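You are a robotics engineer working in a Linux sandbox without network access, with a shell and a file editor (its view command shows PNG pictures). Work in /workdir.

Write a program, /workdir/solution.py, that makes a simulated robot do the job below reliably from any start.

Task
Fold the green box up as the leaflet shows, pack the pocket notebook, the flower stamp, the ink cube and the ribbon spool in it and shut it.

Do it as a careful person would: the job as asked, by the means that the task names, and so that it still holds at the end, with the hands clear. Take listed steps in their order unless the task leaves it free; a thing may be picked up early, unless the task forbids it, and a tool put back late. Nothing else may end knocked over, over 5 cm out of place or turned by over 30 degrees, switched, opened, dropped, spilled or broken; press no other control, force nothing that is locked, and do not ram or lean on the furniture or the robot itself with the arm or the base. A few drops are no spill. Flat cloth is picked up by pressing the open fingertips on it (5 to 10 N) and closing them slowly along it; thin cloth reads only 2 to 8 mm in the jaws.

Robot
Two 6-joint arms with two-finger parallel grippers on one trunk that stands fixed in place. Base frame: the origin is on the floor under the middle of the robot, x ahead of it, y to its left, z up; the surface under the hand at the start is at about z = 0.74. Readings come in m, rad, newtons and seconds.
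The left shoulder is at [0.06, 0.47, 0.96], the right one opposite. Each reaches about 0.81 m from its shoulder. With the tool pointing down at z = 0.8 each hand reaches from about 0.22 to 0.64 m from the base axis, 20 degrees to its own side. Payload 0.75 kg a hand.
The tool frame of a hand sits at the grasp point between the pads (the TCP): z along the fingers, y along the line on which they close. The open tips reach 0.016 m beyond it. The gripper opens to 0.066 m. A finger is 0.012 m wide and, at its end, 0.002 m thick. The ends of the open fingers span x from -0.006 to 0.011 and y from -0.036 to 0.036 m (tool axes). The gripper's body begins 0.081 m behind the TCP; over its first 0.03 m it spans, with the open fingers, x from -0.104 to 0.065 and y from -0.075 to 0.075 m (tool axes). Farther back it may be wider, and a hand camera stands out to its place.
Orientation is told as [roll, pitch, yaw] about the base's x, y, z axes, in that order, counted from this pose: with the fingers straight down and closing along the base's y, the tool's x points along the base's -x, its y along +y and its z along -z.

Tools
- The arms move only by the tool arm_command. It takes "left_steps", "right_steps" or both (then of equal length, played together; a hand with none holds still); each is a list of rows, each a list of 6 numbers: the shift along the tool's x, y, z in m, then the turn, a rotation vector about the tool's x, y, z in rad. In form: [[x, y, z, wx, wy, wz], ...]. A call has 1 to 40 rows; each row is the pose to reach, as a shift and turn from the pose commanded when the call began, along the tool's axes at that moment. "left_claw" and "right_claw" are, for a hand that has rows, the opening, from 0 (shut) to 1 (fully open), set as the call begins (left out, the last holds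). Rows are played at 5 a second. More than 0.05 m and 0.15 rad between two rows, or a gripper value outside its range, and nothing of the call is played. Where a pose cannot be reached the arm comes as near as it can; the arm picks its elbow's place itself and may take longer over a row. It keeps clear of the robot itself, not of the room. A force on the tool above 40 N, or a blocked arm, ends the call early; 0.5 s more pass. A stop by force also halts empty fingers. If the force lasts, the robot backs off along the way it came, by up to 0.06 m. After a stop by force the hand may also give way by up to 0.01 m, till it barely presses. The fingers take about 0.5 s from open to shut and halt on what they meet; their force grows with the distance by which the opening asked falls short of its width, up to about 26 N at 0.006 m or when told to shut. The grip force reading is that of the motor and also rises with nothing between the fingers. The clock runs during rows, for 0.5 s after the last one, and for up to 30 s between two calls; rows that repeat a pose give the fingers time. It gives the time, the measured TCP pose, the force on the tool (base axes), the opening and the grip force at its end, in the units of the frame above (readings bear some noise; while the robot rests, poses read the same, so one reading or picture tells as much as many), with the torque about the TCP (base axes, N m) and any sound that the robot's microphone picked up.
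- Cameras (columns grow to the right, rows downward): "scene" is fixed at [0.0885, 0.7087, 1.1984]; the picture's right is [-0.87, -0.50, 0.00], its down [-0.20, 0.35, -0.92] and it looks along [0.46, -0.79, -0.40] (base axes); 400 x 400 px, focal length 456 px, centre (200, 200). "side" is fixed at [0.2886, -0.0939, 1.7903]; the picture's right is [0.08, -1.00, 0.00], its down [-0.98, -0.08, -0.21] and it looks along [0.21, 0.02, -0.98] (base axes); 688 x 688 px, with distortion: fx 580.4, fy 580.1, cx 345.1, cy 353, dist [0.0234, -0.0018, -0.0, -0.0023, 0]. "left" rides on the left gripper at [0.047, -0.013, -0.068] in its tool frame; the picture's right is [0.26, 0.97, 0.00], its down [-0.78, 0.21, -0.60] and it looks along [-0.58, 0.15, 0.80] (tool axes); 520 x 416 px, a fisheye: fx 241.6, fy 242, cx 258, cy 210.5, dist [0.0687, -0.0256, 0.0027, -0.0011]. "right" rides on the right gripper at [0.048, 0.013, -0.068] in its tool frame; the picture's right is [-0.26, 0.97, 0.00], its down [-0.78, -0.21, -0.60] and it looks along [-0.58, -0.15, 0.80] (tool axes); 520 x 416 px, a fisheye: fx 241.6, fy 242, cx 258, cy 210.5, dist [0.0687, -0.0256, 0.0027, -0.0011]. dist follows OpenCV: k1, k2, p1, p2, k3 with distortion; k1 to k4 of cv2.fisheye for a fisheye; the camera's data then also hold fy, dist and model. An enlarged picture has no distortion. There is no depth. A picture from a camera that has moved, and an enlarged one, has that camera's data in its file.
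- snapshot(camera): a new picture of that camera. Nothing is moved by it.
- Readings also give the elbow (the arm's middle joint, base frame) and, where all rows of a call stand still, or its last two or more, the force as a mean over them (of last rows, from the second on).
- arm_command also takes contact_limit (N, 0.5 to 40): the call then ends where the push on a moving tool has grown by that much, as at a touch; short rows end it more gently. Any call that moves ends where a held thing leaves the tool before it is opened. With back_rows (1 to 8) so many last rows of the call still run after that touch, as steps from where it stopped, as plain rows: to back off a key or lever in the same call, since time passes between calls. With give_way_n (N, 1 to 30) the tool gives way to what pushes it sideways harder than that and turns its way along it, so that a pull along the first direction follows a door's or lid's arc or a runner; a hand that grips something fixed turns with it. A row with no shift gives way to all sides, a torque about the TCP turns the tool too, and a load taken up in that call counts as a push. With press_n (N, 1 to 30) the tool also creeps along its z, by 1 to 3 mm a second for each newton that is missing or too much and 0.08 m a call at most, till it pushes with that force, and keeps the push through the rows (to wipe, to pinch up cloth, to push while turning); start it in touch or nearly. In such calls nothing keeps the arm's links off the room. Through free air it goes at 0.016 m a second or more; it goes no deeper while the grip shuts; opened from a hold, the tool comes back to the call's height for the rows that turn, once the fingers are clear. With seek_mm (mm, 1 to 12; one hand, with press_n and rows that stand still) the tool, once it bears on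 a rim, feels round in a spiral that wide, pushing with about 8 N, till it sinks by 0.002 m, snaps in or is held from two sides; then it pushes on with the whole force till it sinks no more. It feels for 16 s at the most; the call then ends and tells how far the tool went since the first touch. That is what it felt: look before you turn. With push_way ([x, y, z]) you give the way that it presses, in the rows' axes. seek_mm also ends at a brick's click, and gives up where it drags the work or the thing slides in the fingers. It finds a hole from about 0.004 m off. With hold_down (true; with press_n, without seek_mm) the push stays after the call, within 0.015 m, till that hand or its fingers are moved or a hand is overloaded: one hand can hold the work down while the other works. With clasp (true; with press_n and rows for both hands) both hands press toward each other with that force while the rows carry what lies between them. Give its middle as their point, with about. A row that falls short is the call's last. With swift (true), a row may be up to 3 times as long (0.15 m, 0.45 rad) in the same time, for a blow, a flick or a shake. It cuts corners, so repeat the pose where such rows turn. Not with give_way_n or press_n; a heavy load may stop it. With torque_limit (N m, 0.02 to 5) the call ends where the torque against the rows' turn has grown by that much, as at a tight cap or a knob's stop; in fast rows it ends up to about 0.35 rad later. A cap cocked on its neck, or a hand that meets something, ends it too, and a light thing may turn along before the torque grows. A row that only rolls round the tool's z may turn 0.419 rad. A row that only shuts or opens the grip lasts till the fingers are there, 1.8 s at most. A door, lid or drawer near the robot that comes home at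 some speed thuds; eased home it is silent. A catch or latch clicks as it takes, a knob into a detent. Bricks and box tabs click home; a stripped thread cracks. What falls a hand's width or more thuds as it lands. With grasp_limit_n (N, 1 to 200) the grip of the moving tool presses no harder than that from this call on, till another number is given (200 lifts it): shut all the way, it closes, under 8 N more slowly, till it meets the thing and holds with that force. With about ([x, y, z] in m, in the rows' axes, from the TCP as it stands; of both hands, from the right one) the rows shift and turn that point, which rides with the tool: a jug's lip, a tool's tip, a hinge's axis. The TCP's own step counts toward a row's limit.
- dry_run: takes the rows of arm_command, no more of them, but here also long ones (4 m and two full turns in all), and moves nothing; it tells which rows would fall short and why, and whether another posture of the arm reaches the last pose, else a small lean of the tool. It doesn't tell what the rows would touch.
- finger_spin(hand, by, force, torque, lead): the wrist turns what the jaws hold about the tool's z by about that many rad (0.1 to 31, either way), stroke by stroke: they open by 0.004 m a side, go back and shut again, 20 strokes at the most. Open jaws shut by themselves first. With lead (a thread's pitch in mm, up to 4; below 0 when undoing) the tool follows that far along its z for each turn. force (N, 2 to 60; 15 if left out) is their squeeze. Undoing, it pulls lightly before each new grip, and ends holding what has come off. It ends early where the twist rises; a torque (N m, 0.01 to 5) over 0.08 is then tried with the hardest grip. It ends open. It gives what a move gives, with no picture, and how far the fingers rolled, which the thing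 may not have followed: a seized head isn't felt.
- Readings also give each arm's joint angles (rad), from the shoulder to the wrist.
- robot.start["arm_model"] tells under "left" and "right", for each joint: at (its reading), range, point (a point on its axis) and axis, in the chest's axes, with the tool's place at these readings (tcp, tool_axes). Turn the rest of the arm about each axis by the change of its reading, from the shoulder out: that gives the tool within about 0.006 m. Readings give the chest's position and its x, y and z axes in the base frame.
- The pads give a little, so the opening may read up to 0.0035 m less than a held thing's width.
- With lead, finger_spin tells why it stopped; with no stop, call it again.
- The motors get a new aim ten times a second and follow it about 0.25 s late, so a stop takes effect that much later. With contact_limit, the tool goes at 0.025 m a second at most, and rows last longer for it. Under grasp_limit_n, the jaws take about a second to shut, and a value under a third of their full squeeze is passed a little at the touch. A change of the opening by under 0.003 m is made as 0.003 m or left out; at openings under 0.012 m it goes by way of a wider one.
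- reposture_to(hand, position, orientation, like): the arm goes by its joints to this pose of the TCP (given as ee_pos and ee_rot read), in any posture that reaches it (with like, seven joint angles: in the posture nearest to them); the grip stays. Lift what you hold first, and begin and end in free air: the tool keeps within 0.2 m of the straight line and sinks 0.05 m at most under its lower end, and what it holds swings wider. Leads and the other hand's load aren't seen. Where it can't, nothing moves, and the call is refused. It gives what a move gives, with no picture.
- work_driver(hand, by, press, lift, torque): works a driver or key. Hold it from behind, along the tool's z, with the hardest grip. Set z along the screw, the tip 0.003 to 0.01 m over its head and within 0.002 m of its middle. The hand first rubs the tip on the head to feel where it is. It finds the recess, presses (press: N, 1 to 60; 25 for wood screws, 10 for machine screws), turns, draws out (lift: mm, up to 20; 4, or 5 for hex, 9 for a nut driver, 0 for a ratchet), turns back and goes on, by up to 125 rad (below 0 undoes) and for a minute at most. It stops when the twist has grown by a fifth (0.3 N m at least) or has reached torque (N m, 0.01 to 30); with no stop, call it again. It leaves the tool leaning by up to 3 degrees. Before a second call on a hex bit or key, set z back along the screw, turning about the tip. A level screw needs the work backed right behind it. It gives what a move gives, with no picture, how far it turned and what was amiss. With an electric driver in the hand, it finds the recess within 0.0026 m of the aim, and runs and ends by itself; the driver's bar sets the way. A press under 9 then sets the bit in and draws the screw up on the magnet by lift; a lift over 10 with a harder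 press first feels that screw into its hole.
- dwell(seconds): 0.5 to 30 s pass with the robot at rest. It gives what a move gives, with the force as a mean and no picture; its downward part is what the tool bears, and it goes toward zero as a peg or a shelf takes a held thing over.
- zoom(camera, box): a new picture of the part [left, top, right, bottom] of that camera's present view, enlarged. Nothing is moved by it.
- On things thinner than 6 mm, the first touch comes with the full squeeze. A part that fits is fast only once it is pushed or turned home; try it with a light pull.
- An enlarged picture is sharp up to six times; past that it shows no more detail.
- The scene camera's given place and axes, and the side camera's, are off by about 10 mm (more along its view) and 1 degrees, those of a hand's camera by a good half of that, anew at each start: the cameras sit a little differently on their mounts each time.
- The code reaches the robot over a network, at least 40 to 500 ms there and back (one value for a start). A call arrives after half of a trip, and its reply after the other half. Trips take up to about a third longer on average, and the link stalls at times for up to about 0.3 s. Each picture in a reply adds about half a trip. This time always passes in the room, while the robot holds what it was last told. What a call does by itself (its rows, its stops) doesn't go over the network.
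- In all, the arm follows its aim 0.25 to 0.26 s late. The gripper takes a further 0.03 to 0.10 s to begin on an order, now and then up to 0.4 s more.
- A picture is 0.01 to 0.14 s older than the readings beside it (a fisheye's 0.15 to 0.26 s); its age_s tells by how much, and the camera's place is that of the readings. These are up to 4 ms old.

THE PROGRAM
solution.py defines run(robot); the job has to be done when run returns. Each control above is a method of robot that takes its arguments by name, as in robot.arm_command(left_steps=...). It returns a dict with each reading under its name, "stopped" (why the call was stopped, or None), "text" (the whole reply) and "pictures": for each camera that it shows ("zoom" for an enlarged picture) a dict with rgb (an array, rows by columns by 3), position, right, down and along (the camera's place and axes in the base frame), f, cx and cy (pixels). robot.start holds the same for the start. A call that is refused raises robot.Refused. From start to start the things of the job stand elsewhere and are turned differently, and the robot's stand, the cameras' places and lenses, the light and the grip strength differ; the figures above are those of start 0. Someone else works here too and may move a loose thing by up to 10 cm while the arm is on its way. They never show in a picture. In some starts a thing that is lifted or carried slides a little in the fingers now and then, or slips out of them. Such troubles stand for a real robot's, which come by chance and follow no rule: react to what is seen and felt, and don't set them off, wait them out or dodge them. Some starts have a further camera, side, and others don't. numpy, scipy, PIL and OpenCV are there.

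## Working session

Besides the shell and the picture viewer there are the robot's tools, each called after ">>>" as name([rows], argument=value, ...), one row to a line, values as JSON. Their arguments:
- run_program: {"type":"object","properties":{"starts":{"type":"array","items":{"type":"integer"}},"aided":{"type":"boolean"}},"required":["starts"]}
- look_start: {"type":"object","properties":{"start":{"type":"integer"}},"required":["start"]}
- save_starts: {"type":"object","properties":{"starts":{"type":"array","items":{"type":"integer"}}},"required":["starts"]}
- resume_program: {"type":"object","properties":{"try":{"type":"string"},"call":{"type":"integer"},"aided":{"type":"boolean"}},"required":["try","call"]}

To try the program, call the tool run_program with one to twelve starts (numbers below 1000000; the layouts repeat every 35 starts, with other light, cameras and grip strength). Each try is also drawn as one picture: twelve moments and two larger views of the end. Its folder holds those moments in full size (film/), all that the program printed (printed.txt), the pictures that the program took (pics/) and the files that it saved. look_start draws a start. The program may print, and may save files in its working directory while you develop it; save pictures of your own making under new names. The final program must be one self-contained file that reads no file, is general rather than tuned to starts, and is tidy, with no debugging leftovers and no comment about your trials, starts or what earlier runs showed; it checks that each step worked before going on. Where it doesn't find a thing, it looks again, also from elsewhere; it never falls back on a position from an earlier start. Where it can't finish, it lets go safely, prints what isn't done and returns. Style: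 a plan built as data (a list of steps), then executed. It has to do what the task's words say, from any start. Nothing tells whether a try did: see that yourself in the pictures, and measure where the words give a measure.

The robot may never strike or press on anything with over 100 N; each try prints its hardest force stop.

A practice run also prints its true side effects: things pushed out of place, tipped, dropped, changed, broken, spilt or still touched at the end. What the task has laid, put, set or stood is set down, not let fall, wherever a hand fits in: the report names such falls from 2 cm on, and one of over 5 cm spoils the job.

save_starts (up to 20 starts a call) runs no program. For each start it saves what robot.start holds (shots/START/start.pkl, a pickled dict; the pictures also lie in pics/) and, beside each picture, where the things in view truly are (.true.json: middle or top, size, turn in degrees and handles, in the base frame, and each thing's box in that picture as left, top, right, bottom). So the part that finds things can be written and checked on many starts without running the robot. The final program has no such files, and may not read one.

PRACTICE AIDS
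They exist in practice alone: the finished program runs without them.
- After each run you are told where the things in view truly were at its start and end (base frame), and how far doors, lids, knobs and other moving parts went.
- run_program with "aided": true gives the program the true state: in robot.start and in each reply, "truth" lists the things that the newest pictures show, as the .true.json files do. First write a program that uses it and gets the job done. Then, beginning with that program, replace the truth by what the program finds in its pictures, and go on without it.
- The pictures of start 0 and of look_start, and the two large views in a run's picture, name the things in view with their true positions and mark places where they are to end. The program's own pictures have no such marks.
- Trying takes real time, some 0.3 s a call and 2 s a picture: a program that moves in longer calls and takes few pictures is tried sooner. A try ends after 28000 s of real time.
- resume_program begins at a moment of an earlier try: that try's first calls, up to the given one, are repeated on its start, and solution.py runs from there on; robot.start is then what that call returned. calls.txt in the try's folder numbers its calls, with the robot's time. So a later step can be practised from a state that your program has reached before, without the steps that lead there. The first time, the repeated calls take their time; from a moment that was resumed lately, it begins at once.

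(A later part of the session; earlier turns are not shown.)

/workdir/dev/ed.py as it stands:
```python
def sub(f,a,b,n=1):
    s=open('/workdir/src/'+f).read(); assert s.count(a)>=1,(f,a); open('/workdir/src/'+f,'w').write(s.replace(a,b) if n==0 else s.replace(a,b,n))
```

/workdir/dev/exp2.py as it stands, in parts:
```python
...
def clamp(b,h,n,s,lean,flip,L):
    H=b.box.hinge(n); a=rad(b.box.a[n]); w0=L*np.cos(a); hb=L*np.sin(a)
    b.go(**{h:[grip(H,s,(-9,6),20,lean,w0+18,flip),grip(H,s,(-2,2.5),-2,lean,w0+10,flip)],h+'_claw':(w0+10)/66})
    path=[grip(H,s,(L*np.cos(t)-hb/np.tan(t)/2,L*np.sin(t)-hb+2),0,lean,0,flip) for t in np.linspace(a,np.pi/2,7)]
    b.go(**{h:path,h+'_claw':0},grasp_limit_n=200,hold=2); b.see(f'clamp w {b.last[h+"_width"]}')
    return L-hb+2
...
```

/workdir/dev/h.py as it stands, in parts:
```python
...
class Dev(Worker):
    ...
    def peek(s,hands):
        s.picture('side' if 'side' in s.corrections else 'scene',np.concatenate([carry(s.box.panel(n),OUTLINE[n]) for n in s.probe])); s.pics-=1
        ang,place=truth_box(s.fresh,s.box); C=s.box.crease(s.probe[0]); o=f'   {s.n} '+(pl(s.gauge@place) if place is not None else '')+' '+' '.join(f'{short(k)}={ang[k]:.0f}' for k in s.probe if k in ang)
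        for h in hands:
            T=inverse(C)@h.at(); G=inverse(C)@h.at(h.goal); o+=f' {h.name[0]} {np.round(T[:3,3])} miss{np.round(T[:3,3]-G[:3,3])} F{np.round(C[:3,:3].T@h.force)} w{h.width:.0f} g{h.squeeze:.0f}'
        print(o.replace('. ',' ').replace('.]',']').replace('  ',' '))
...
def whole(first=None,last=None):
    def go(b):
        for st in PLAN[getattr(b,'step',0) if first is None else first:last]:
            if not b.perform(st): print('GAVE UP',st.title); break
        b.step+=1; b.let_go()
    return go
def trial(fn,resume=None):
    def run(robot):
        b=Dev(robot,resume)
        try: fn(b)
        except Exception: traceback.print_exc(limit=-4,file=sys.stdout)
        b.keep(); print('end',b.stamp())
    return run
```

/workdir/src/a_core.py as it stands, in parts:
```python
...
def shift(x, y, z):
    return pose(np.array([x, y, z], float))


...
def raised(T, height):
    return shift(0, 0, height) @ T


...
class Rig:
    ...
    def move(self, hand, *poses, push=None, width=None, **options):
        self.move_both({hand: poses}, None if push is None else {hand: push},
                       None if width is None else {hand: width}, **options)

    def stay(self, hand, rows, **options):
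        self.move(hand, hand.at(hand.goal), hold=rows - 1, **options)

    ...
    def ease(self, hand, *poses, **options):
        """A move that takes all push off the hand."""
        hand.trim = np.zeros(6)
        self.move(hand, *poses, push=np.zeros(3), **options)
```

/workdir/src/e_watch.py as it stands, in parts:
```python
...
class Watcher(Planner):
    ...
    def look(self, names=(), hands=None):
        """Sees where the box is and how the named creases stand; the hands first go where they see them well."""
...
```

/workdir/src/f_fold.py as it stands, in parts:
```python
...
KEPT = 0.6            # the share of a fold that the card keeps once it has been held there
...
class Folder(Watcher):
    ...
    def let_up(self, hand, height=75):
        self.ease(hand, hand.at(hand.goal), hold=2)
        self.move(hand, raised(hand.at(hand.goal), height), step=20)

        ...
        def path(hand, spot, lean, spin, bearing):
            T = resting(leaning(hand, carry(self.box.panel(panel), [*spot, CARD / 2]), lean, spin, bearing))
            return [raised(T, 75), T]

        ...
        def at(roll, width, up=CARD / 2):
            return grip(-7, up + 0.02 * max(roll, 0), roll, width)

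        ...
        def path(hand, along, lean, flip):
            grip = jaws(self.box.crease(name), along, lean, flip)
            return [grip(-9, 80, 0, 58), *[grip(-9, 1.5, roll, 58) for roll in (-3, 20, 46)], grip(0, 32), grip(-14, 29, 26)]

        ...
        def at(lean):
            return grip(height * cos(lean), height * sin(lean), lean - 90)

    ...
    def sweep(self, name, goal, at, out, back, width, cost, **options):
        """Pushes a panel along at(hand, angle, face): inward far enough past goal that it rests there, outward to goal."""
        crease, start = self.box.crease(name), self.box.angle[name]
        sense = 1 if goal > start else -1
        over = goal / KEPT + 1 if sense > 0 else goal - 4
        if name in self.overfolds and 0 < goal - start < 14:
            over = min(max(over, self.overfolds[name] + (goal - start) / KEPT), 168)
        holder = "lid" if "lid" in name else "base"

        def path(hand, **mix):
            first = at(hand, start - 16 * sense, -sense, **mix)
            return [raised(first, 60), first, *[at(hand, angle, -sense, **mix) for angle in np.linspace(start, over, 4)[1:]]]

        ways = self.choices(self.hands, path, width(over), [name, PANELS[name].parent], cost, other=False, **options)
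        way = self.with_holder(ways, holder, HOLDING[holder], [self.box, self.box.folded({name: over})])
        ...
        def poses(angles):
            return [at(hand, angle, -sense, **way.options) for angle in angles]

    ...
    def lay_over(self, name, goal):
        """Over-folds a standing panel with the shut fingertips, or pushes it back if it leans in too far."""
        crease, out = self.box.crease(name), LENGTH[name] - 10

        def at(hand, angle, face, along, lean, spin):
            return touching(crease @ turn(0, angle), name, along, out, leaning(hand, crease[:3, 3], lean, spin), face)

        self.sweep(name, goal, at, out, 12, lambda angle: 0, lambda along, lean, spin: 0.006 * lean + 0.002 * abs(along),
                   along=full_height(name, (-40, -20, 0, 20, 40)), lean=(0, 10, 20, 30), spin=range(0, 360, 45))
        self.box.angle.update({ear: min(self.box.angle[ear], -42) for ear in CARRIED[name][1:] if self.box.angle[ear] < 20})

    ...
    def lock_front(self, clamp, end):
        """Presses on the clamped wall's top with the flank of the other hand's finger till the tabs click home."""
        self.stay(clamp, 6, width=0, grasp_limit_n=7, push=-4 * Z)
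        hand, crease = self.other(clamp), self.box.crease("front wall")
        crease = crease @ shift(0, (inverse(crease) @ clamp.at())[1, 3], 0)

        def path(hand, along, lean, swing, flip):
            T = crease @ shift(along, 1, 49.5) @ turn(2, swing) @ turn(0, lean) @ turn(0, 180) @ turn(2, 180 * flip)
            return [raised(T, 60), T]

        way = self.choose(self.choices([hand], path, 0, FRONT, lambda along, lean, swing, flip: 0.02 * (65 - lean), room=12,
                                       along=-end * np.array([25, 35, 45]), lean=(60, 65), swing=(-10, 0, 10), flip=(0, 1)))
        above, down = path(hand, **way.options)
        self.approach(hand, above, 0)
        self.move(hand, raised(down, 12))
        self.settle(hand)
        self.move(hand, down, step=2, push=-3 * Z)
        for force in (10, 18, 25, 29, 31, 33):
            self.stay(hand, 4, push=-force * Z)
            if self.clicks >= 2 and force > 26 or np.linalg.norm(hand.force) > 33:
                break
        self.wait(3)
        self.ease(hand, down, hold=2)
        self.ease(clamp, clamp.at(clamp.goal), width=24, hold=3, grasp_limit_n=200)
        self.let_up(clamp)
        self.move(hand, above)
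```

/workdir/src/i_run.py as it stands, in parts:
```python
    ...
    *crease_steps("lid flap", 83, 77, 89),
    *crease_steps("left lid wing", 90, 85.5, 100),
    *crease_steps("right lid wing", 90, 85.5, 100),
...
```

>>> resume_program(try="091_start0", call=651, aided=true)

```text
start 0: the program ran to its end; ended at 1129 s after 26 calls; force stops 0; side effects: none; picture: runs/092_start0/film.png
truly, at the start (base frame, m): green box middle [0.487, -0.109, 0.741], turned -1.0 degrees; pocket notebook middle [0.627, 0.297, 0.748], turned -35.0 degrees; green box inside top [0.487, -0.107, 0.743], turned -1.0 degrees; flower stamp middle [0.43, 0.277, 0.75], turned 10.0 degrees; ink cube middle [0.37, -0.438, 0.75], turned -88.0 degrees; ribbon spool middle [0.558, -0.429, 0.749], turned -169.0 degrees; green box left front ear middle [0.376, -0.215, 0.741], turned to -0.0 degrees (shut 90.0, open 0.0); green box left side middle [0.377, -0.108, 0.741], turned to 0.0 degrees (shut 90.0, open 0.0); green box front wall middle [0.486, -0.214, 0.741], turned to -0.0 degrees (shut 90.0, open 0.0); green box wall top middle [0.486, -0.241, 0.741], turned to -0.0 degrees (shut 90.0, open 0.0); green box inner wall middle [0.485, -0.268, 0.741], turned to 0.0 degrees (shut 90.0, open 0.0); green box left lid wing middle [0.39, 0.101, 0.741], turned to 0.0 degrees (shut 90.0, open 0.0); green box left back ear middle [0.379, -0.003, 0.741], turned to 0.0 degrees (shut 90.0, open 0.0); green box back wall middle [0.489, -0.004, 0.741], turned to -0.0 degrees (shut 90.0, open 0.0); green box right front ear middle [0.596, -0.218, 0.741], turned to -0.0 degrees (shut 90.0, open 0.0); green box lid middle [0.49, 0.096, 0.741], turned to 0.0 degrees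 (shut 90.0, open 0.0)
truly, at the end (base frame, m): green box middle [0.464, -0.12, 0.742], turned -34.0 degrees; pocket notebook middle [0.627, 0.297, 0.748], turned -35.0 degrees; green box inside top [0.465, -0.119, 0.743], turned -34.0 degrees; flower stamp middle [0.43, 0.279, 0.75], turned 9.0 degrees; ink cube middle [0.37, -0.438, 0.75], turned -88.0 degrees; ribbon spool middle [0.558, -0.429, 0.749], turned -169.0 degrees; green box left front ear middle [0.373, -0.154, 0.765], turned to 89.6 degrees (shut 90.0, open 0.0); green box left side middle [0.392, -0.073, 0.765], turned to 90.4 degrees (shut 90.0, open 0.0); green box wall top middle [0.42, -0.186, 0.789], turned to 82.0 degrees (shut 90.0, open 0.0); green box inner wall middle [0.423, -0.183, 0.766], turned to 97.1 degrees (shut 90.0, open 0.0); green box front wall middle [0.419, -0.189, 0.765], turned to 89.4 degrees (shut 90.0, open 0.0); green box left back ear middle [0.458, -0.02, 0.765], turned to 85.2 degrees (shut 90.0, open 0.0); green box right front ear middle [0.468, -0.217, 0.765], turned to 89.6 degrees (shut 90.0, open 0.0); green box right side middle [0.536, -0.168, 0.765], turned to 90.5 degrees (shut 90.0, open 0.0); green box back wall middle [0.522, -0.033, 0.742], turned to -0.3 degrees (shut 90.0, open 0.0); green box right back ear middle [0.558, -0.087, 0.765], turned to 86.2 degrees (shut 90.0, open 0.0)
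truly, parts that move: green box left front ear turns from 90 (shut) to 0 (open) degrees: -0 at the start, -0 to 90.2 on the way, 89.6 at the end; green box left side turns from 90 (shut) to 0 (open) degrees: 0 at the start, 0 to 90.4 on the way, 90.4 at the end; green box front wall turns from 90 (shut) to 0 (open) degrees: -0 at the start, -0 to 90.7 on the way, 89.4 at the end; green box wall top turns from 90 (shut) to 0 (open) degrees: -0 at the start, -0 to 89.2 on the way, 82 at the end; green box inner wall turns from 90 (shut) to 0 (open) degrees: 0 at the start, 0 to 135.1 on the way, 97.1 at the end; green box left lid wing turns from 90 (shut) to 0 (open) degrees: 0 at the start, 0 to 0 on the way, 0 at the end; green box left back ear turns from 90 (shut) to 0 (open) degrees: 0 at the start, 0 to 85.3 on the way, 85.2 at the end; green box back wall turns from 90 (shut) to 0 (open) degrees: -0 at the start, -0.7 to 1.8 on the way, -0.3 at the end
[0.925, 0.885, 0.0, 1.251, 1.676, 0.539, 2.819] [0.93, 0.88, 1.25, 1.67, 0.54, 2.82]
  657 (428,-60,-7.1) fw=89 l [ 50 -7 108] miss[ 1 -1 -2] F[-9 10 -8] w66 g0
[0.93, 0.869, 0.0, 1.262, 1.614, 0.532, 2.714] [0.93, 0.87, 1.26, 1.62, 0.53, 2.71]
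  661 (442,-61,-14.0) fw=89 l [ 54 -12 109] miss[ 0 -1 -3] F[-10 10 -9] w66 g0
[0.932, 0.846, 0.0, 1.279, 1.546, 0.531, 2.601] [0.93, 0.85, 1.28, 1.55, 0.53, 2.6]
  665 (452,-64,-21.2) fw=89 l [ 58 -16 109] miss[ 1 -2 -4] F[-5 7 -6] w66 g0
[0.935, 0.826, 0.0, 1.3, 1.482, 0.524, 2.487] [0.94, 0.82, 1.3, 1.48, 0.53, 2.49]
  669 (463,-72,-29.5) fw=89 l [ 60 -20 111] miss[-0 -1 -3] F[-9 10 -7] w66 g0
[0.935, 0.805, 0.0, 1.314, 1.435, 0.522, 2.36] [0.94, 0.8, 1.31, 1.43, 0.52, 2.36]
  673 (470,-83,-39.3) fw=89 l [ 65 -25 112] miss[ 1 -1 -4] F[-9 10 -8] w66 g0
[0.941, 0.784, 0.0, 1.332, 1.365, 0.517, 2.255] [0.94, 0.78, 1.33, 1.36, 0.52, 2.26]
  677 (464,-113,-33.1) fw=89 l [ 67 -30 115] miss[ 0 -0 -2] F[-9 11 -6] w66 g0
Traceback (most recent call last):
  File "e_watch.py", line 197, in look
  File "e_watch.py", line 80, in lookout
    try: super().play(postures,*a,**k)
    ^^^^^^^^^^^^^^^^^^^^^^^^^^^^^^^^^
  File "e_watch.py", line 67, in visit
    finally: s.report('look',names)
    ^^^^^^^^^^^^^^^^^^^^^^^^^^
  File "solution.py", line 13, in travel
    raise Trouble('x')
h.Trouble: x
end [677 p146 1129s real 28 cpu 2]
```

```bash
cd /workdir; python -c "
import cv2,numpy as np
ims=[cv2.resize(cv2.imread(f'runs/092_start0/k{i}.png')[130:330,130:370],None,fx=2.2,fy=2.2,interpolation=cv2.INTER_CUBIC) for i in range(6)]
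im=np.vstack([np.hstack(ims[:3]),np.hstack(ims[3:])]); im=(255*(im/255.)**0.6).astype(np.uint8); cv2.imwrite('dev/m.png',im)"
```

```text
(no output)
```

View /workdir/dev/m.png

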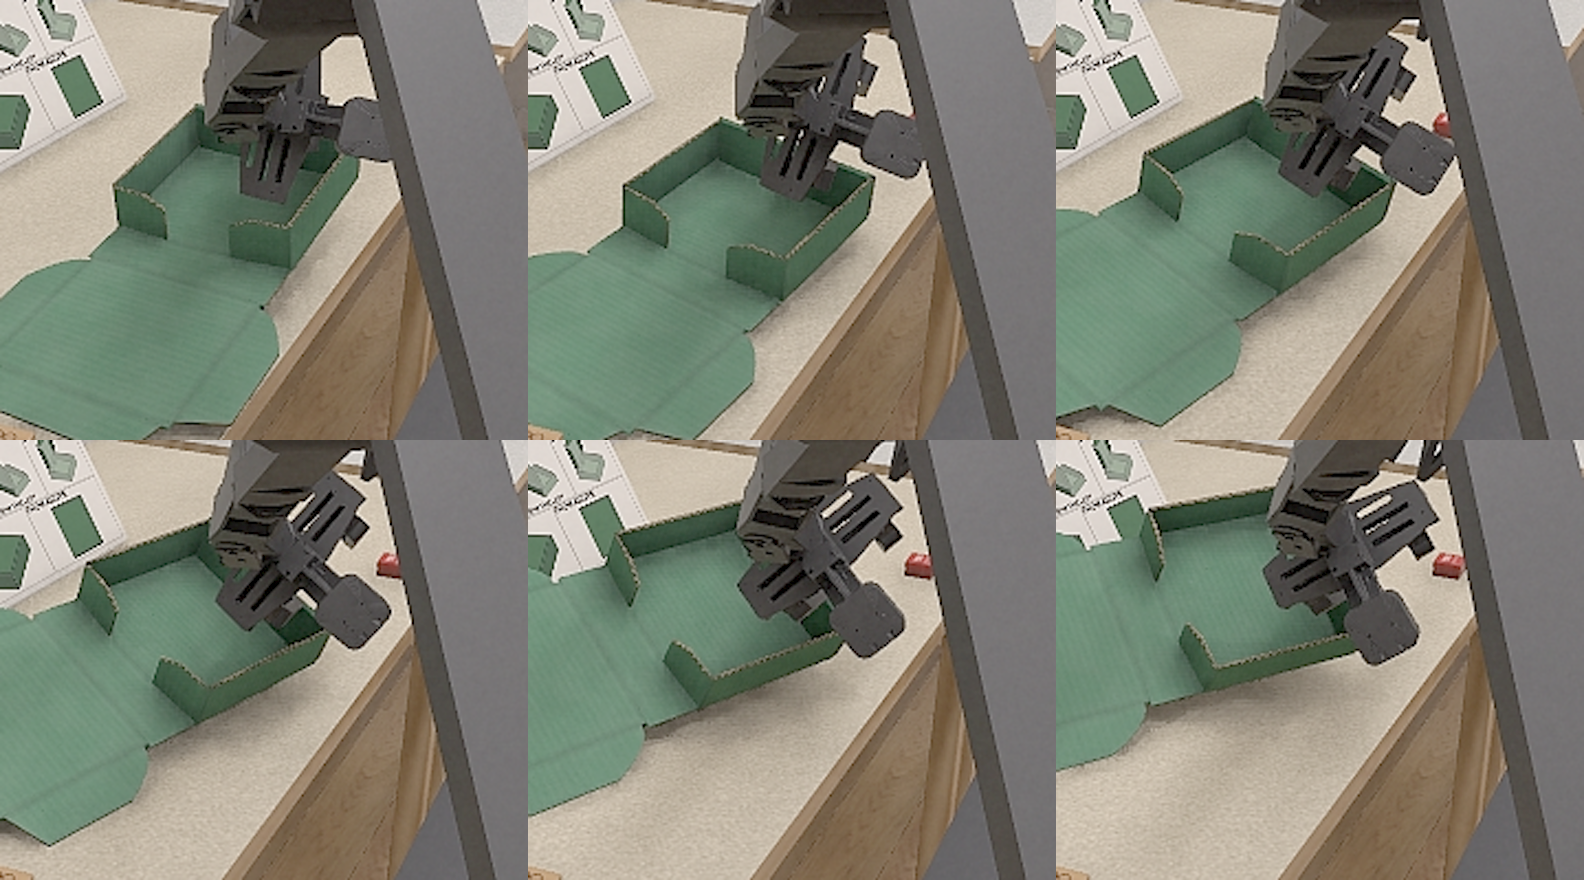

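```bash
cd /workdir; ls runs/092_start0/pics runs/091_start0/pics | head -60; python -c "
import cv2,numpy as np,glob
fs=sorted(glob.glob('runs/090_start0/pics/*.png')); print(len(fs),fs[:3]); 
"
```

```text
runs/091_start0/pics:
662_zoom.json
662_zoom.png
667_left.json
667_left.png
668_zoom.json
668_zoom.png
669_zoom.json
669_zoom.png
719_zoom.json
719_zoom.png
721_zoom.json
721_zoom.png
723_zoom.json
723_zoom.png
725_zoom.json
725_zoom.png
727_zoom.json
727_zoom.png
730_zoom.json
730_zoom.png
733_zoom.json
733_zoom.png
735_zoom.json
735_zoom.png
737_zoom.json
737_zoom.png
739_zoom.json
739_zoom.png
741_left.json
741_left.png
742_right.json
742_right.png
743_zoom.json
743_zoom.png
744_zoom.json
744_zoom.png

runs/092_start0/pics:
721_scene.json
721_scene.png
724_zoom.json
724_zoom.png
725_scene.json
725_scene.png
728_zoom.json
728_zoom.png
729_scene.json
729_scene.png
732_zoom.json
732_zoom.png
733_scene.json
733_scene.png
736_zoom.json
736_zoom.png
737_scene.json
737_scene.png
740_zoom.json
740_zoom.png
741_scene.json
136 ['runs/090_start0/pics/1000_right.png', 'runs/090_start0/pics/1001_zoom.png', 'runs/090_start0/pics/1002_zoom.png']
```

```bash
cd /workdir; ls runs/090_start0/pics/*.png | sed 's/.*\///' | sort -n | sed -n 36,56p | tr '\n' ' '; python -c "
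import cv2,numpy as np,glob
fs=sorted(glob.glob('runs/090_start0/pics/7[56]*_zoom.png'))[:8]; print(fs)
ims=[cv2.resize(cv2.imread(f),(400,400)) for f in fs]
while len(ims)<8: ims.append(ims[0]*0)
im=np.vstack([np.hstack(ims[:4]),np.hstack(ims[4:])]); im=(255*(im/255.)**0.6).astype(np.uint8); cv2.imwrite('dev/m.png',im)"
```

```text
735_zoom.png 737_zoom.png 740_zoom.png 743_zoom.png 745_zoom.png 747_zoom.png 749_zoom.png 751_zoom.png 753_zoom.png 756_zoom.png 758_zoom.png 760_zoom.png 762_zoom.png 764_zoom.png 771_left.png 772_right.png 773_zoom.png 774_zoom.png 779_left.png 791_left.png 800_right.png ['runs/090_start0/pics/751_zoom.png', 'runs/090_start0/pics/753_zoom.png', 'runs/090_start0/pics/756_zoom.png', 'runs/090_start0/pics/758_zoom.png', 'runs/090_start0/pics/760_zoom.png', 'runs/090_start0/pics/762_zoom.png', 'runs/090_start0/pics/764_zoom.png']
```

View /workdir/dev/m.png

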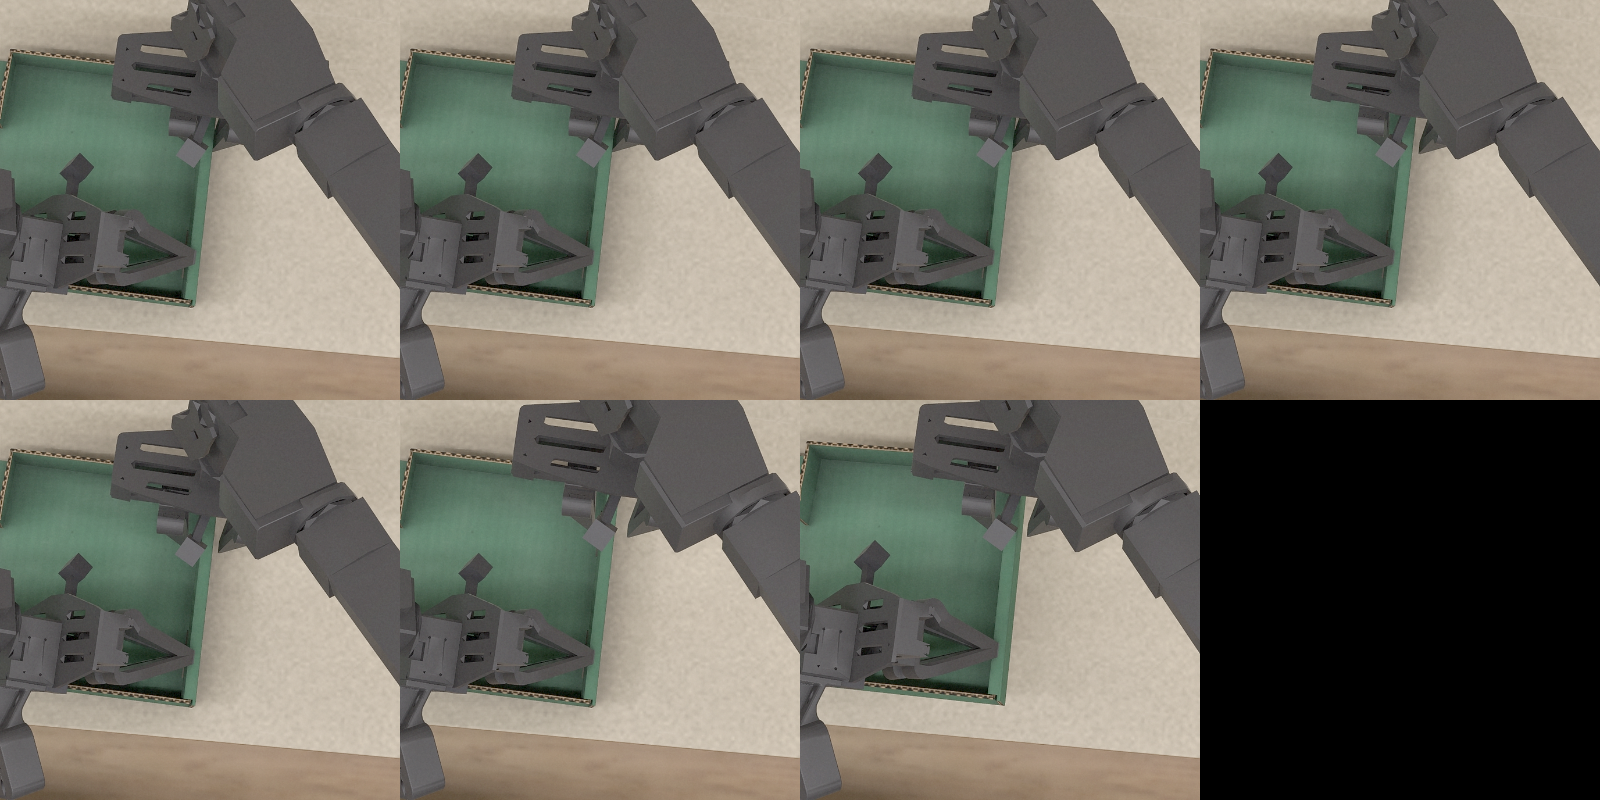

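```bash
cd /workdir; cat > /tmp/e.py <<'EOF'
import sys; sys.path.insert(0,'/workdir/dev')
from ed import sub
sub('f_fold.py','shift(along, 1, 49.5)','shift(along, 2.8, 49.5)')
sub('f_fold.py','''        self.ease(hand, down, hold=2)
        self.ease(clamp, clamp.at(clamp.goal), width=24, hold=3, grasp_limit_n=200)
        self.let_up(clamp)
        self.move(hand, above)
''','''        self.stay(clamp, 3, width=0, grasp_limit_n=200, push=-8 * Z)
        self.ease(hand, down, hold=2)
        self.move(hand, down @ shift(0, 0, -22), raised(down @ shift(0, 0, -22), 50), step=8)
        self.ease(clamp, clamp.at(clamp.goal), width=24, hold=3)
        self.let_up(clamp)
''')
EOF
python /tmp/e.py; cat > solution.py <<'EOF'
import sys; sys.path.insert(0,'/workdir/dev')
from h import *
def go(b):
    b.probe=['left lid wing','lid']
    try: b.lay_over('left lid wing',90)
    finally: b.probe=None
    b.look(['left lid wing'])
run=trial(go,(90,898))
EOF
```

```text
(no output)
```

>>> resume_program(try="090_start0", call=898, aided=true)

```text
start 0: the program ran to its end; ended at 1534 s after 51 calls; force stops 1, the hardest at 40 N; side effects: none; picture: runs/093_start0/film.png
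truly, at the start (base frame, m): green box middle [0.487, -0.109, 0.741], turned -1.0 degrees; pocket notebook middle [0.627, 0.297, 0.748], turned -35.0 degrees; green box inside top [0.487, -0.107, 0.743], turned -1.0 degrees; flower stamp middle [0.43, 0.277, 0.75], turned 10.0 degrees; ink cube middle [0.37, -0.438, 0.75], turned -88.0 degrees; ribbon spool middle [0.558, -0.429, 0.749], turned -169.0 degrees; green box left front ear middle [0.376, -0.215, 0.741], turned to -0.0 degrees (shut 90.0, open 0.0); green box left side middle [0.377, -0.108, 0.741], turned to 0.0 degrees (shut 90.0, open 0.0); green box front wall middle [0.486, -0.214, 0.741], turned to -0.0 degrees (shut 90.0, open 0.0); green box wall top middle [0.486, -0.241, 0.741], turned to -0.0 degrees (shut 90.0, open 0.0); green box inner wall middle [0.485, -0.268, 0.741], turned to 0.0 degrees (shut 90.0, open 0.0); green box left lid wing middle [0.39, 0.101, 0.741], turned to 0.0 degrees (shut 90.0, open 0.0); green box left back ear middle [0.379, -0.003, 0.741], turned to 0.0 degrees (shut 90.0, open 0.0); green box back wall middle [0.489, -0.004, 0.741], turned to -0.0 degrees (shut 90.0, open 0.0); green box right front ear middle [0.596, -0.218, 0.741], turned to -0.0 degrees (shut 90.0, open 0.0); green box lid middle [0.49, 0.096, 0.741], turned to 0.0 degrees (shut 90.0, open 0.0)
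truly, at the end (base frame, m): green box middle [0.424, -0.095, 0.742], turned -10.0 degrees; pocket notebook middle [0.627, 0.297, 0.748], turned -35.0 degrees; green box inside top [0.424, -0.093, 0.743], turned -10.0 degrees; flower stamp middle [0.418, 0.462, 0.75], turned -1.0 degrees; ink cube middle [0.37, -0.438, 0.75], turned -88.0 degrees; ribbon spool middle [0.558, -0.429, 0.749], turned -169.0 degrees; green box left back ear middle [0.379, -0.005, 0.765], turned to 85.1 degrees (shut 90.0, open 0.0); green box left side middle [0.339, -0.08, 0.765], turned to 90.5 degrees (shut 90.0, open 0.0); green box back wall middle [0.442, 0.009, 0.742], turned to -0.0 degrees (shut 90.0, open 0.0); green box left lid wing middle [0.375, 0.125, 0.759], turned to 78.9 degrees (shut 90.0, open 0.0); green box right back ear middle [0.497, -0.026, 0.765], turned to 85.7 degrees (shut 90.0, open 0.0); green box left front ear middle [0.354, -0.162, 0.765], turned to 89.6 degrees (shut 90.0, open 0.0); green box wall top middle [0.411, -0.172, 0.789], turned to 81.5 degrees (shut 90.0, open 0.0); green box lid flap middle [0.472, 0.185, 0.761], turned to 85.0 degrees (shut 90.0, open 0.0); green box inner wall middle [0.411, -0.168, 0.766], turned to 97.5 degrees (shut 90.0, open 0.0); green box lid middle [0.459, 0.108, 0.741], turned to 0.0 degrees (shut 90.0, open 0.0)
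truly, parts that move: green box left front ear turns from 90 (shut) to 0 (open) degrees: -0 at the start, -0 to 90.2 on the way, 89.6 at the end; green box left side turns from 90 (shut) to 0 (open) degrees: 0 at the start, 0 to 90.6 on the way, 90.5 at the end; green box front wall turns from 90 (shut) to 0 (open) degrees: -0 at the start, -0 to 90.7 on the way, 89.5 at the end; green box wall top turns from 90 (shut) to 0 (open) degrees: -0 at the start, -0 to 88.9 on the way, 81.5 at the end; green box inner wall turns from 90 (shut) to 0 (open) degrees: 0 at the start, 0 to 136.6 on the way, 97.5 at the end; green box left lid wing turns from 90 (shut) to 0 (open) degrees: 0 at the start, 0 to 154.8 on the way, 78.9 at the end; green box left back ear turns from 90 (shut) to 0 (open) degrees: 0 at the start, 0 to 85.3 on the way, 85.1 at the end; green box back wall turns from 90 (shut) to 0 (open) degrees: -0 at the start, -0.2 to 3.2 on the way, -0 at the end
  way 898 l 0.96 al=20,le=0,sp=315
  900 (422,-89,-9.1) llw=65 lid=-0 l [429 71 383] miss[0 3 0] F[ 1 -1 -5] w66 g0
  way 901 r 0.81 sp=(45, 15),le=30,sp=135,be=0
  903 (422,-89,-9.0) llw=65 lid=-0 r [ -64 -131  82] miss[-2 -4 3] F[-13 10 -0] w0 g21
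  909 (422,-89,-9.0) llw=65 lid=-0 r [ -63 -127  8] miss[-2 -0 -1] F[-8 4 3] w0 g21
  911 (422,-89,-9.0) llw=65 lid=-0 r [ -63 -128  8] miss[-1 -0 -1] F[-14  8  3] w0 g20
  913 (423,-88,-9.0) llw=65 lid=0 r [ -61 -128  5] miss[ 0 -1 1] F[-2 1 5] w0 g20
  915 (423,-88,-9.0) llw=65 lid=0 r [ -61 -128  5] miss[ 0 -1 1] F[-9 6 11] w0 g21
  917 (423,-88,-9.0) llw=65 lid=0 r [ -61 -128  5] miss[ 0 -1 1] F[ 2 -1 17] w0 g20
  919 (423,-88,-9.0) llw=65 lid=0 l [19 43 62] miss[-0 1 -0] F[-2 -2 3] w0 g21
  922 (423,-88,-9.0) llw=65 lid=0 l [21 42 3] miss[1 1 0] F[-2 -3 4] w0 g21
  924 (423,-88,-9.0) llw=88 lid=0 l [21 11 30] miss[ 1 -5 3] F[ 6 11 3] w0 g21
  926 (423,-88,-9.0) llw=103 lid=0 l [21 0 30] miss[ 1 1 -0] F[ 5 12 3] w0 g20
  928 (423,-88,-9.0) llw=124 lid=0 l [19 -9 24] miss[-1 4 -2] F[ 7 12 4] w0 g20
  930 (423,-88,-9.0) llw=152 lid=0 l [ 19 -19 15] miss[-1 4 -3] F[ 5 10 6] w0 g21
  933 (423,-88,-9.0) llw=80 lid=0 l [21 17 28] miss[ 1 -3 2] F[-6 -8 -2] w0 g20
  935 (423,-88,-9.0) llw=79 lid=0 l [21 17 28] miss[ 1 -2 2] F[-6 -8 -1] w0 g20
  937 (423,-88,-9.0) llw=79 lid=0 l [21 19 84] miss[ 2 -0 -1] F[ 1 1 -5] w0 g20
  939 (423,-88,-9.0) llw=79 lid=0 r [ -61 -129  5] miss[ 1 -2 1] F[-2 1 5] w0 g21
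  941 (423,-88,-9.0) llw=79 lid=0 r [ -64 -127  76] miss[-2 0 -3] F[ 1 -1 -6] w0 g21
  look 949 (424,-89,-8.9) err(1.0,-0.7,0.1) llw=78/79
end [949 p196 1534s real 68 cpu 7]
```

```bash
cd /workdir; cat > solution.py <<'EOF'
import sys; sys.path.insert(0,'/workdir/dev')
from h import *
def go(b):
    wait=b.wait
    def w(t):
        if t<5: return wait(t)
        b.probe=['left lid wing','lid']; b.peek([b.left])
        for i in range(5): wait(2); b.peek([b.left])
        b.probe=None
    b.wait=w
    for k in range(2):
        b.overfolds={}
        b.lay_over('left lid wing',90)
        b.look(['left lid wing'])
    del b.wait
run=trial(go,(90,898))
EOF
```

```text
(no output)
```

>>> resume_program(try="090_start0", call=898, aided=true)

```text
start 0: the program ran to its end; ended at 1598 s after 85 calls; force stops 0; side effects: none; picture: runs/094_start0/film.png
truly, at the start (base frame, m): green box middle [0.487, -0.109, 0.741], turned -1.0 degrees; pocket notebook middle [0.627, 0.297, 0.748], turned -35.0 degrees; green box inside top [0.487, -0.107, 0.743], turned -1.0 degrees; flower stamp middle [0.43, 0.277, 0.75], turned 10.0 degrees; ink cube middle [0.37, -0.438, 0.75], turned -88.0 degrees; ribbon spool middle [0.558, -0.429, 0.749], turned -169.0 degrees; green box left front ear middle [0.376, -0.215, 0.741], turned to -0.0 degrees (shut 90.0, open 0.0); green box left side middle [0.377, -0.108, 0.741], turned to 0.0 degrees (shut 90.0, open 0.0); green box front wall middle [0.486, -0.214, 0.741], turned to -0.0 degrees (shut 90.0, open 0.0); green box wall top middle [0.486, -0.241, 0.741], turned to -0.0 degrees (shut 90.0, open 0.0); green box inner wall middle [0.485, -0.268, 0.741], turned to 0.0 degrees (shut 90.0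, open 0.0); green box left lid wing middle [0.39, 0.101, 0.741], turned to 0.0 degrees (shut 90.0, open 0.0); green box left back ear middle [0.379, -0.003, 0.741], turned to 0.0 degrees (shut 90.0, open 0.0); green box back wall middle [0.489, -0.004, 0.741], turned to -0.0 degrees (shut 90.0, open 0.0); green box right front ear middle [0.596, -0.218, 0.741], turned to -0.0 degrees (shut 90.0, open 0.0); green box lid middle [0.49, 0.096, 0.741], turned to 0.0 degrees (shut 90.0, open 0.0)
truly, at the end (base frame, m): green box middle [0.423, -0.096, 0.742], turned -10.0 degrees; pocket notebook middle [0.627, 0.297, 0.748], turned -35.0 degrees; green box inside top [0.423, -0.094, 0.743], turned -10.0 degrees; flower stamp middle [0.418, 0.462, 0.75], turned -1.0 degrees; ink cube middle [0.37, -0.438, 0.75], turned -88.0 degrees; ribbon spool middle [0.558, -0.429, 0.749], turned -169.0 degrees; green box left back ear middle [0.378, -0.006, 0.765], turned to 85.1 degrees (shut 90.0, open 0.0); green box left side middle [0.338, -0.081, 0.765], turned to 90.4 degrees (shut 90.0, open 0.0); green box back wall middle [0.441, 0.008, 0.742], turned to -0.0 degrees (shut 90.0, open 0.0); green box left lid wing middle [0.375, 0.124, 0.759], turned to 80.9 degrees (shut 90.0, open 0.0); green box right back ear middle [0.496, -0.027, 0.765], turned to 85.7 degrees (shut 90.0, open 0.0); green box wall top middle [0.409, -0.173, 0.789], turned to 81.4 degrees (shut 90.0, open 0.0); green box lid flap middle [0.472, 0.183, 0.761], turned to 84.9 degrees (shut 90.0, open 0.0); green box inner wall middle [0.41, -0.169, 0.766], turned to 97.6 degrees (shut 90.0, open 0.0); green box lid middle [0.458, 0.106, 0.741], turned to 0.0 degrees (shut 90.0, open 0.0); green box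 front wall middle [0.409, -0.176, 0.765], turned to 89.5 degrees (shut 90.0, open 0.0)
truly, parts that move: green box left front ear turns from 90 (shut) to 0 (open) degrees: -0 at the start, -0 to -0 on the way, -0 at the end; green box left side turns from 90 (shut) to 0 (open) degrees: 0 at the start, 0 to 90.5 on the way, 90.4 at the end; green box front wall turns from 90 (shut) to 0 (open) degrees: -0 at the start, -0 to 89.5 on the way, 89.5 at the end; green box wall top turns from 90 (shut) to 0 (open) degrees: -0 at the start, -0 to 81.5 on the way, 81.4 at the end; green box inner wall turns from 90 (shut) to 0 (open) degrees: 0 at the start, 0 to 97.6 on the way, 97.6 at the end; green box left lid wing turns from 90 (shut) to 0 (open) degrees: 0 at the start, 0 to 155.2 on the way, 80.9 at the end; green box left back ear turns from 90 (shut) to 0 (open) degrees: 0 at the start, 0 to 85.1 on the way, 85.1 at the end; green box back wall turns from 90 (shut) to 0 (open) degrees: -0 at the start, -0.1 to -0 on the way, -0 at the end
  way 898 l 0.96 al=20,le=0,sp=315
  way 900 r 0.81 sp=(45, 15),le=30,sp=135,be=0
  918 (421,-90,-9.1) llw=153 lid=0 l [ 19 -19 15] miss[-1 4 -3] F[ 5 10 6] w0 g21
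  920 (421,-90,-9.1) llw=154 lid=0 l [ 19 -20 14] miss[-1 4 -3] F[5 9 5] w0 g20
  922 (421,-90,-9.1) llw=154 lid=0 l [ 19 -20 14] miss[-1 4 -3] F[ 4 10 4] w0 g20
  924 (421,-90,-9.1) llw=155 lid=0 l [ 19 -20 14] miss[-1 3 -4] F[3 8 4] w0 g20
  926 (421,-90,-9.1) llw=155 lid=0 l [ 19 -21 14] miss[-1 3 -4] F[2 7 4] w0 g20
  928 (421,-90,-9.1) llw=155 lid=0 l [ 19 -21 14] miss[-1 3 -4] F[2 7 4] w0 g20
  look 941 (422,-91,-9.0) err(1.4,-0.7,0.2) llw=80/80
  way 941 l 0.96 al=20,le=0,sp=315
  way 943 r 0.83 sp=(45, 15),le=30,sp=135,be=0
  960 (421,-90,-9.2) llw=152 lid=0 l [ 22 -22 16] miss[ 2 2 -2] F[6 9 5] w0 g18
  962 (421,-90,-9.2) llw=153 lid=0 l [ 22 -22 16] miss[ 2 2 -2] F[5 8 5] w0 g18
  964 (421,-90,-9.2) llw=154 lid=0 l [ 22 -22 16] miss[ 2 1 -2] F[4 8 5] w0 g18
  966 (421,-90,-9.2) llw=154 lid=0 l [ 22 -23 15] miss[ 2 1 -2] F[4 7 4] w0 g18
  968 (421,-90,-9.2) llw=154 lid=0 l [ 22 -23 15] miss[ 2 1 -2] F[3 7 3] w0 g18
  970 (421,-90,-9.2) llw=154 lid=0 l [ 22 -23 15] miss[ 2 1 -2] F[3 6 4] w0 g19
  look 983 (422,-90,-9.0) err(0.8,-0.8,0.1) llw=81/81
end [983 p203 1598s real 110 cpu 11]
```

```bash
cd /workdir; cat > solution.py <<'EOF'
import sys; sys.path.insert(0,'/workdir/dev')
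from h import *
def go(b):
    ease=b.ease
    def e(hand,*poses,**k):
        if len(poses)<8: return ease(hand,*poses,**k)
        b.probe=['left lid wing','lid']
        for T in poses[:4]: ease(hand,T,**k)
    b.ease=e
    b.lay_over('left lid wing',90); b.probe=None
    b.look(['left lid wing'])
    del b.ease
run=trial(go,(90,898))
EOF
```

```text
(no output)
```

>>> resume_program(try="090_start0", call=898, aided=true)

```text
start 0: the program ran to its end; ended at 1533 s after 44 calls; force stops 0; side effects: none; picture: runs/095_start0/film.png
truly, at the start (base frame, m): green box middle [0.487, -0.109, 0.741], turned -1.0 degrees; pocket notebook middle [0.627, 0.297, 0.748], turned -35.0 degrees; green box inside top [0.487, -0.107, 0.743], turned -1.0 degrees; flower stamp middle [0.43, 0.277, 0.75], turned 10.0 degrees; ink cube middle [0.37, -0.438, 0.75], turned -88.0 degrees; ribbon spool middle [0.558, -0.429, 0.749], turned -169.0 degrees; green box left front ear middle [0.376, -0.215, 0.741], turned to -0.0 degrees (shut 90.0, open 0.0); green box left side middle [0.377, -0.108, 0.741], turned to 0.0 degrees (shut 90.0, open 0.0); green box front wall middle [0.486, -0.214, 0.741], turned to -0.0 degrees (shut 90.0, open 0.0); green box wall top middle [0.486, -0.241, 0.741], turned to -0.0 degrees (shut 90.0, open 0.0); green box inner wall middle [0.485, -0.268, 0.741], turned to 0.0 degrees (shut 90.0, open 0.0); green box left lid wing middle [0.39, 0.101, 0.741], turned to 0.0 degrees (shut 90.0, open 0.0); green box left back ear middle [0.379, -0.003, 0.741], turned to 0.0 degrees (shut 90.0, open 0.0); green box back wall middle [0.489, -0.004, 0.741], turned to -0.0 degrees (shut 90.0, open 0.0); green box right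 front ear middle [0.596, -0.218, 0.741], turned to -0.0 degrees (shut 90.0, open 0.0); green box lid middle [0.49, 0.096, 0.741], turned to 0.0 degrees (shut 90.0, open 0.0)
truly, at the end (base frame, m): green box middle [0.423, -0.096, 0.742], turned -10.0 degrees; pocket notebook middle [0.627, 0.297, 0.748], turned -35.0 degrees; green box inside top [0.423, -0.094, 0.743], turned -10.0 degrees; flower stamp middle [0.418, 0.462, 0.75], turned -1.0 degrees; ink cube middle [0.37, -0.438, 0.75], turned -88.0 degrees; ribbon spool middle [0.558, -0.429, 0.749], turned -169.0 degrees; green box left back ear middle [0.377, -0.007, 0.765], turned to 85.1 degrees (shut 90.0, open 0.0); green box left side middle [0.337, -0.081, 0.765], turned to 90.5 degrees (shut 90.0, open 0.0); green box back wall middle [0.441, 0.008, 0.742], turned to -0.0 degrees (shut 90.0, open 0.0); green box left lid wing middle [0.378, 0.123, 0.76], turned to 91.9 degrees (shut 90.0, open 0.0); green box right back ear middle [0.495, -0.027, 0.765], turned to 85.7 degrees (shut 90.0, open 0.0); green box wall top middle [0.409, -0.173, 0.789], turned to 81.5 degrees (shut 90.0, open 0.0); green box lid flap middle [0.471, 0.183, 0.761], turned to 85.0 degrees (shut 90.0, open 0.0); green box inner wall middle [0.41, -0.17, 0.766], turned to 97.5 degrees (shut 90.0, open 0.0); green box lid middle [0.458, 0.106, 0.741], turned to 0.0 degrees (shut 90.0, open 0.0); green box front wall middle [0.408, -0.177, 0.765], turned to 89.5 degrees (shut 90.0, open 0.0)
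truly, parts that move: green box left front ear turns from 90 (shut) to 0 (open) degrees: -0 at the start, -0 to -0 on the way, -0 at the end; green box left side turns from 90 (shut) to 0 (open) degrees: 0 at the start, 0 to 90.5 on the way, 90.5 at the end; green box front wall turns from 90 (shut) to 0 (open) degrees: -0 at the start, -0 to 89.5 on the way, 89.5 at the end; green box wall top turns from 90 (shut) to 0 (open) degrees: -0 at the start, -0 to 81.5 on the way, 81.5 at the end; green box inner wall turns from 90 (shut) to 0 (open) degrees: 0 at the start, 0 to 97.5 on the way, 97.5 at the end; green box left lid wing turns from 90 (shut) to 0 (open) degrees: 0 at the start, 0 to 154.2 on the way, 91.9 at the end; green box left back ear turns from 90 (shut) to 0 (open) degrees: 0 at the start, 0 to 85.1 on the way, 85.1 at the end; green box back wall turns from 90 (shut) to 0 (open) degrees: -0 at the start, -0.1 to -0 on the way, -0 at the end
  way 898 l 0.96 al=20,le=0,sp=315
  way 900 r 0.81 sp=(45, 15),le=30,sp=135,be=0
  920 (422,-89,-9.0) llw=151 lid=0 l [ 19 -20 17] miss[-1 3 -1] F[-8 -8 -4] w0 g20
  922 (422,-89,-9.0) llw=143 lid=0 l [ 19 -18 21] miss[-1 2 -1] F[-7 -8 -4] w0 g20
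  924 (422,-89,-9.0) llw=137 lid=0 l [ 19 -16 23] miss[-1 1 -1] F[-7 -8 -4] w0 g20
  926 (422,-89,-9.0) llw=128 lid=0 l [ 20 -12 26] miss[-0 1 -1] F[-6 -8 -4] w0 g20
  928 (422,-89,-9.0) llw=128 lid=0 l [ 20 -12 26] miss[-0 1 -1] F[-6 -9 -3] w0 g20
  930 (422,-89,-9.0) llw=92 lid=0 l [ 21 -12 85] miss[ 1 1 -1] F[ 0 0 -5] w0 g21
  932 (422,-89,-9.0) llw=92 lid=0 r [ -59 -129  5] miss[ 2 -1 1] F[ 6 -3 3] w0 g21
  934 (421,-90,-9.1) llw=92 lid=0 r [ -63 -127  76] miss[-1 1 -3] F[ 1 -0 -5] w0 g20
  look 942 (422,-91,-9.0) err(1.0,-0.8,0.1) llw=92/92
end [942 p196 1533s real 57 cpu 6]
```

```bash
cd /workdir; cat > /tmp/e.py <<'EOF'
import sys; sys.path.insert(0,'/workdir/dev')
from ed import sub
sub('f_fold.py','''        self.sweep(name, goal, at, out, 12, lambda angle: 0, lambda along, lean, spin: 0.006 * lean + 0.002 * abs(along),
''','''        self.sweep(name, goal, at, out, -28 if goal > self.box.angle[name] else 10, lambda angle: 0,
                   lambda along, lean, spin: 0.006 * lean + 0.002 * abs(along),
''')
sub('f_fold.py','self.overfolds[name] + (goal - start) / KEPT), 168)','self.overfolds[name] + goal - start), 168)')
sub('i_run.py','90, 85.5, 100)','89, 85.5, 94)',0)
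EOF
python /tmp/e.py; cat > solution.py <<'EOF'
import sys; sys.path.insert(0,'/workdir/dev')
from h import *
run=trial(whole(16,25),(90,1083))
EOF
```

```text
(no output)
```

>>> resume_program(try="090_start0", call=1083, aided=true)

```text
start 0: the program ran to its end; ended at 2147 s after 178 calls; force stops 0; side effects: none; picture: runs/096_start0/film.png
truly, at the start (base frame, m): green box middle [0.487, -0.109, 0.741], turned -1.0 degrees; pocket notebook middle [0.627, 0.297, 0.748], turned -35.0 degrees; green box inside top [0.487, -0.107, 0.743], turned -1.0 degrees; flower stamp middle [0.43, 0.277, 0.75], turned 10.0 degrees; ink cube middle [0.37, -0.438, 0.75], turned -88.0 degrees; ribbon spool middle [0.558, -0.429, 0.749], turned -169.0 degrees; green box left front ear middle [0.376, -0.215, 0.741], turned to -0.0 degrees (shut 90.0, open 0.0); green box left side middle [0.377, -0.108, 0.741], turned to 0.0 degrees (shut 90.0, open 0.0); green box front wall middle [0.486, -0.214, 0.741], turned to -0.0 degrees (shut 90.0, open 0.0); green box wall top middle [0.486, -0.241, 0.741], turned to -0.0 degrees (shut 90.0, open 0.0); green box inner wall middle [0.485, -0.268, 0.741], turned to 0.0 degrees (shut 90.0, open 0.0); green box left lid wing middle [0.39, 0.101, 0.741], turned to 0.0 degrees (shut 90.0, open 0.0); green box left back ear middle [0.379, -0.003, 0.741], turned to 0.0 degrees (shut 90.0, open 0.0); green box back wall middle [0.489, -0.004, 0.741], turned to -0.0 degrees (shut 90.0, open 0.0); green box right front ear middle [0.596, -0.218, 0.741], turned to -0.0 degrees (shut 90.0, open 0.0); green box lid middle [0.49, 0.096, 0.741], turned to 0.0 degrees (shut 90.0, open 0.0)
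truly, at the end (base frame, m): green box middle [0.411, -0.078, 0.742], turned -2.0 degrees; pocket notebook middle [0.627, 0.297, 0.748], turned -35.0 degrees; green box inside top [0.411, -0.077, 0.743], turned -2.0 degrees; flower stamp middle [0.418, 0.462, 0.75], turned -1.0 degrees; ink cube middle [0.37, -0.438, 0.75], turned -88.0 degrees; ribbon spool middle [0.558, -0.429, 0.749], turned -169.0 degrees
truly, parts that move: green box left front ear turns from 90 (shut) to 0 (open) degrees: -0 at the start, -0 to 89.6 on the way, 89.6 at the end; green box left side turns from 90 (shut) to 0 (open) degrees: 0 at the start, 0 to 90.5 on the way, 90.2 at the end; green box front wall turns from 90 (shut) to 0 (open) degrees: -0 at the start, -0 to 89.5 on the way, 89.5 at the end; green box wall top turns from 90 (shut) to 0 (open) degrees: -0 at the start, -0 to 81.5 on the way, 81 at the end; green box inner wall turns from 90 (shut) to 0 (open) degrees: 0 at the start, 0 to 98 on the way, 98 at the end; green box left lid wing turns from 90 (shut) to 0 (open) degrees: 0 at the start, 0 to 170.2 on the way, 79.7 at the end; green box left back ear turns from 90 (shut) to 0 (open) degrees: 0 at the start, 0 to 85.1 on the way, 85 at the end; green box back wall turns from 90 (shut) to 0 (open) degrees: -0 at the start, -0.1 to -0 on the way, -0 at the end
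#16 fold the left lid wing [1083 p227 1808s real 0 cpu 1]
  way 1083 l 0.96 al=20,le=0,sp=135
  way 1083 r 0.85 sp=(45, 15),le=30,sp=135,be=0
  look 1118 (409,-75,-0.8) err(0.9,-1.0,0.2) wt=52/81 llw=79/80
  way 1118 l 0.92 al=40,le=0,sp=315
  way 1120 r 0.88 sp=(-20, 15),le=30,sp=180,be=30
  look 1151 (410,-73,-1.0) err(1.2,-1.0,0.1) wt=52/81 llw=99/99
  way 1151 l 0.92 al=40,le=0,sp=315
  way 1153 r 0.88 sp=(-20, 15),le=30,sp=180,be=30
  look 1185 (410,-73,-1.0) err(0.9,-0.9,0.0) wt=53/81 llw=80/80
  way 1185 l 0.92 al=40,le=0,sp=315
  way 1187 r 0.88 sp=(-20, 15),le=30,sp=180,be=30
  look 1218 (411,-73,-1.1) err(0.8,-1.1,0.0) wt=53/81 llw=99/99
  way 1218 l 0.92 al=40,le=0,sp=315
  way 1220 r 0.88 sp=(-20, 15),le=30,sp=180,be=30
  look 1253 (411,-73,-1.0) err(1.2,-0.9,0.1) wt=53/81 llw=79/80
GAVE UP fold the left lid wing
end [1261 p262 2147s real 262 cpu 34]
```

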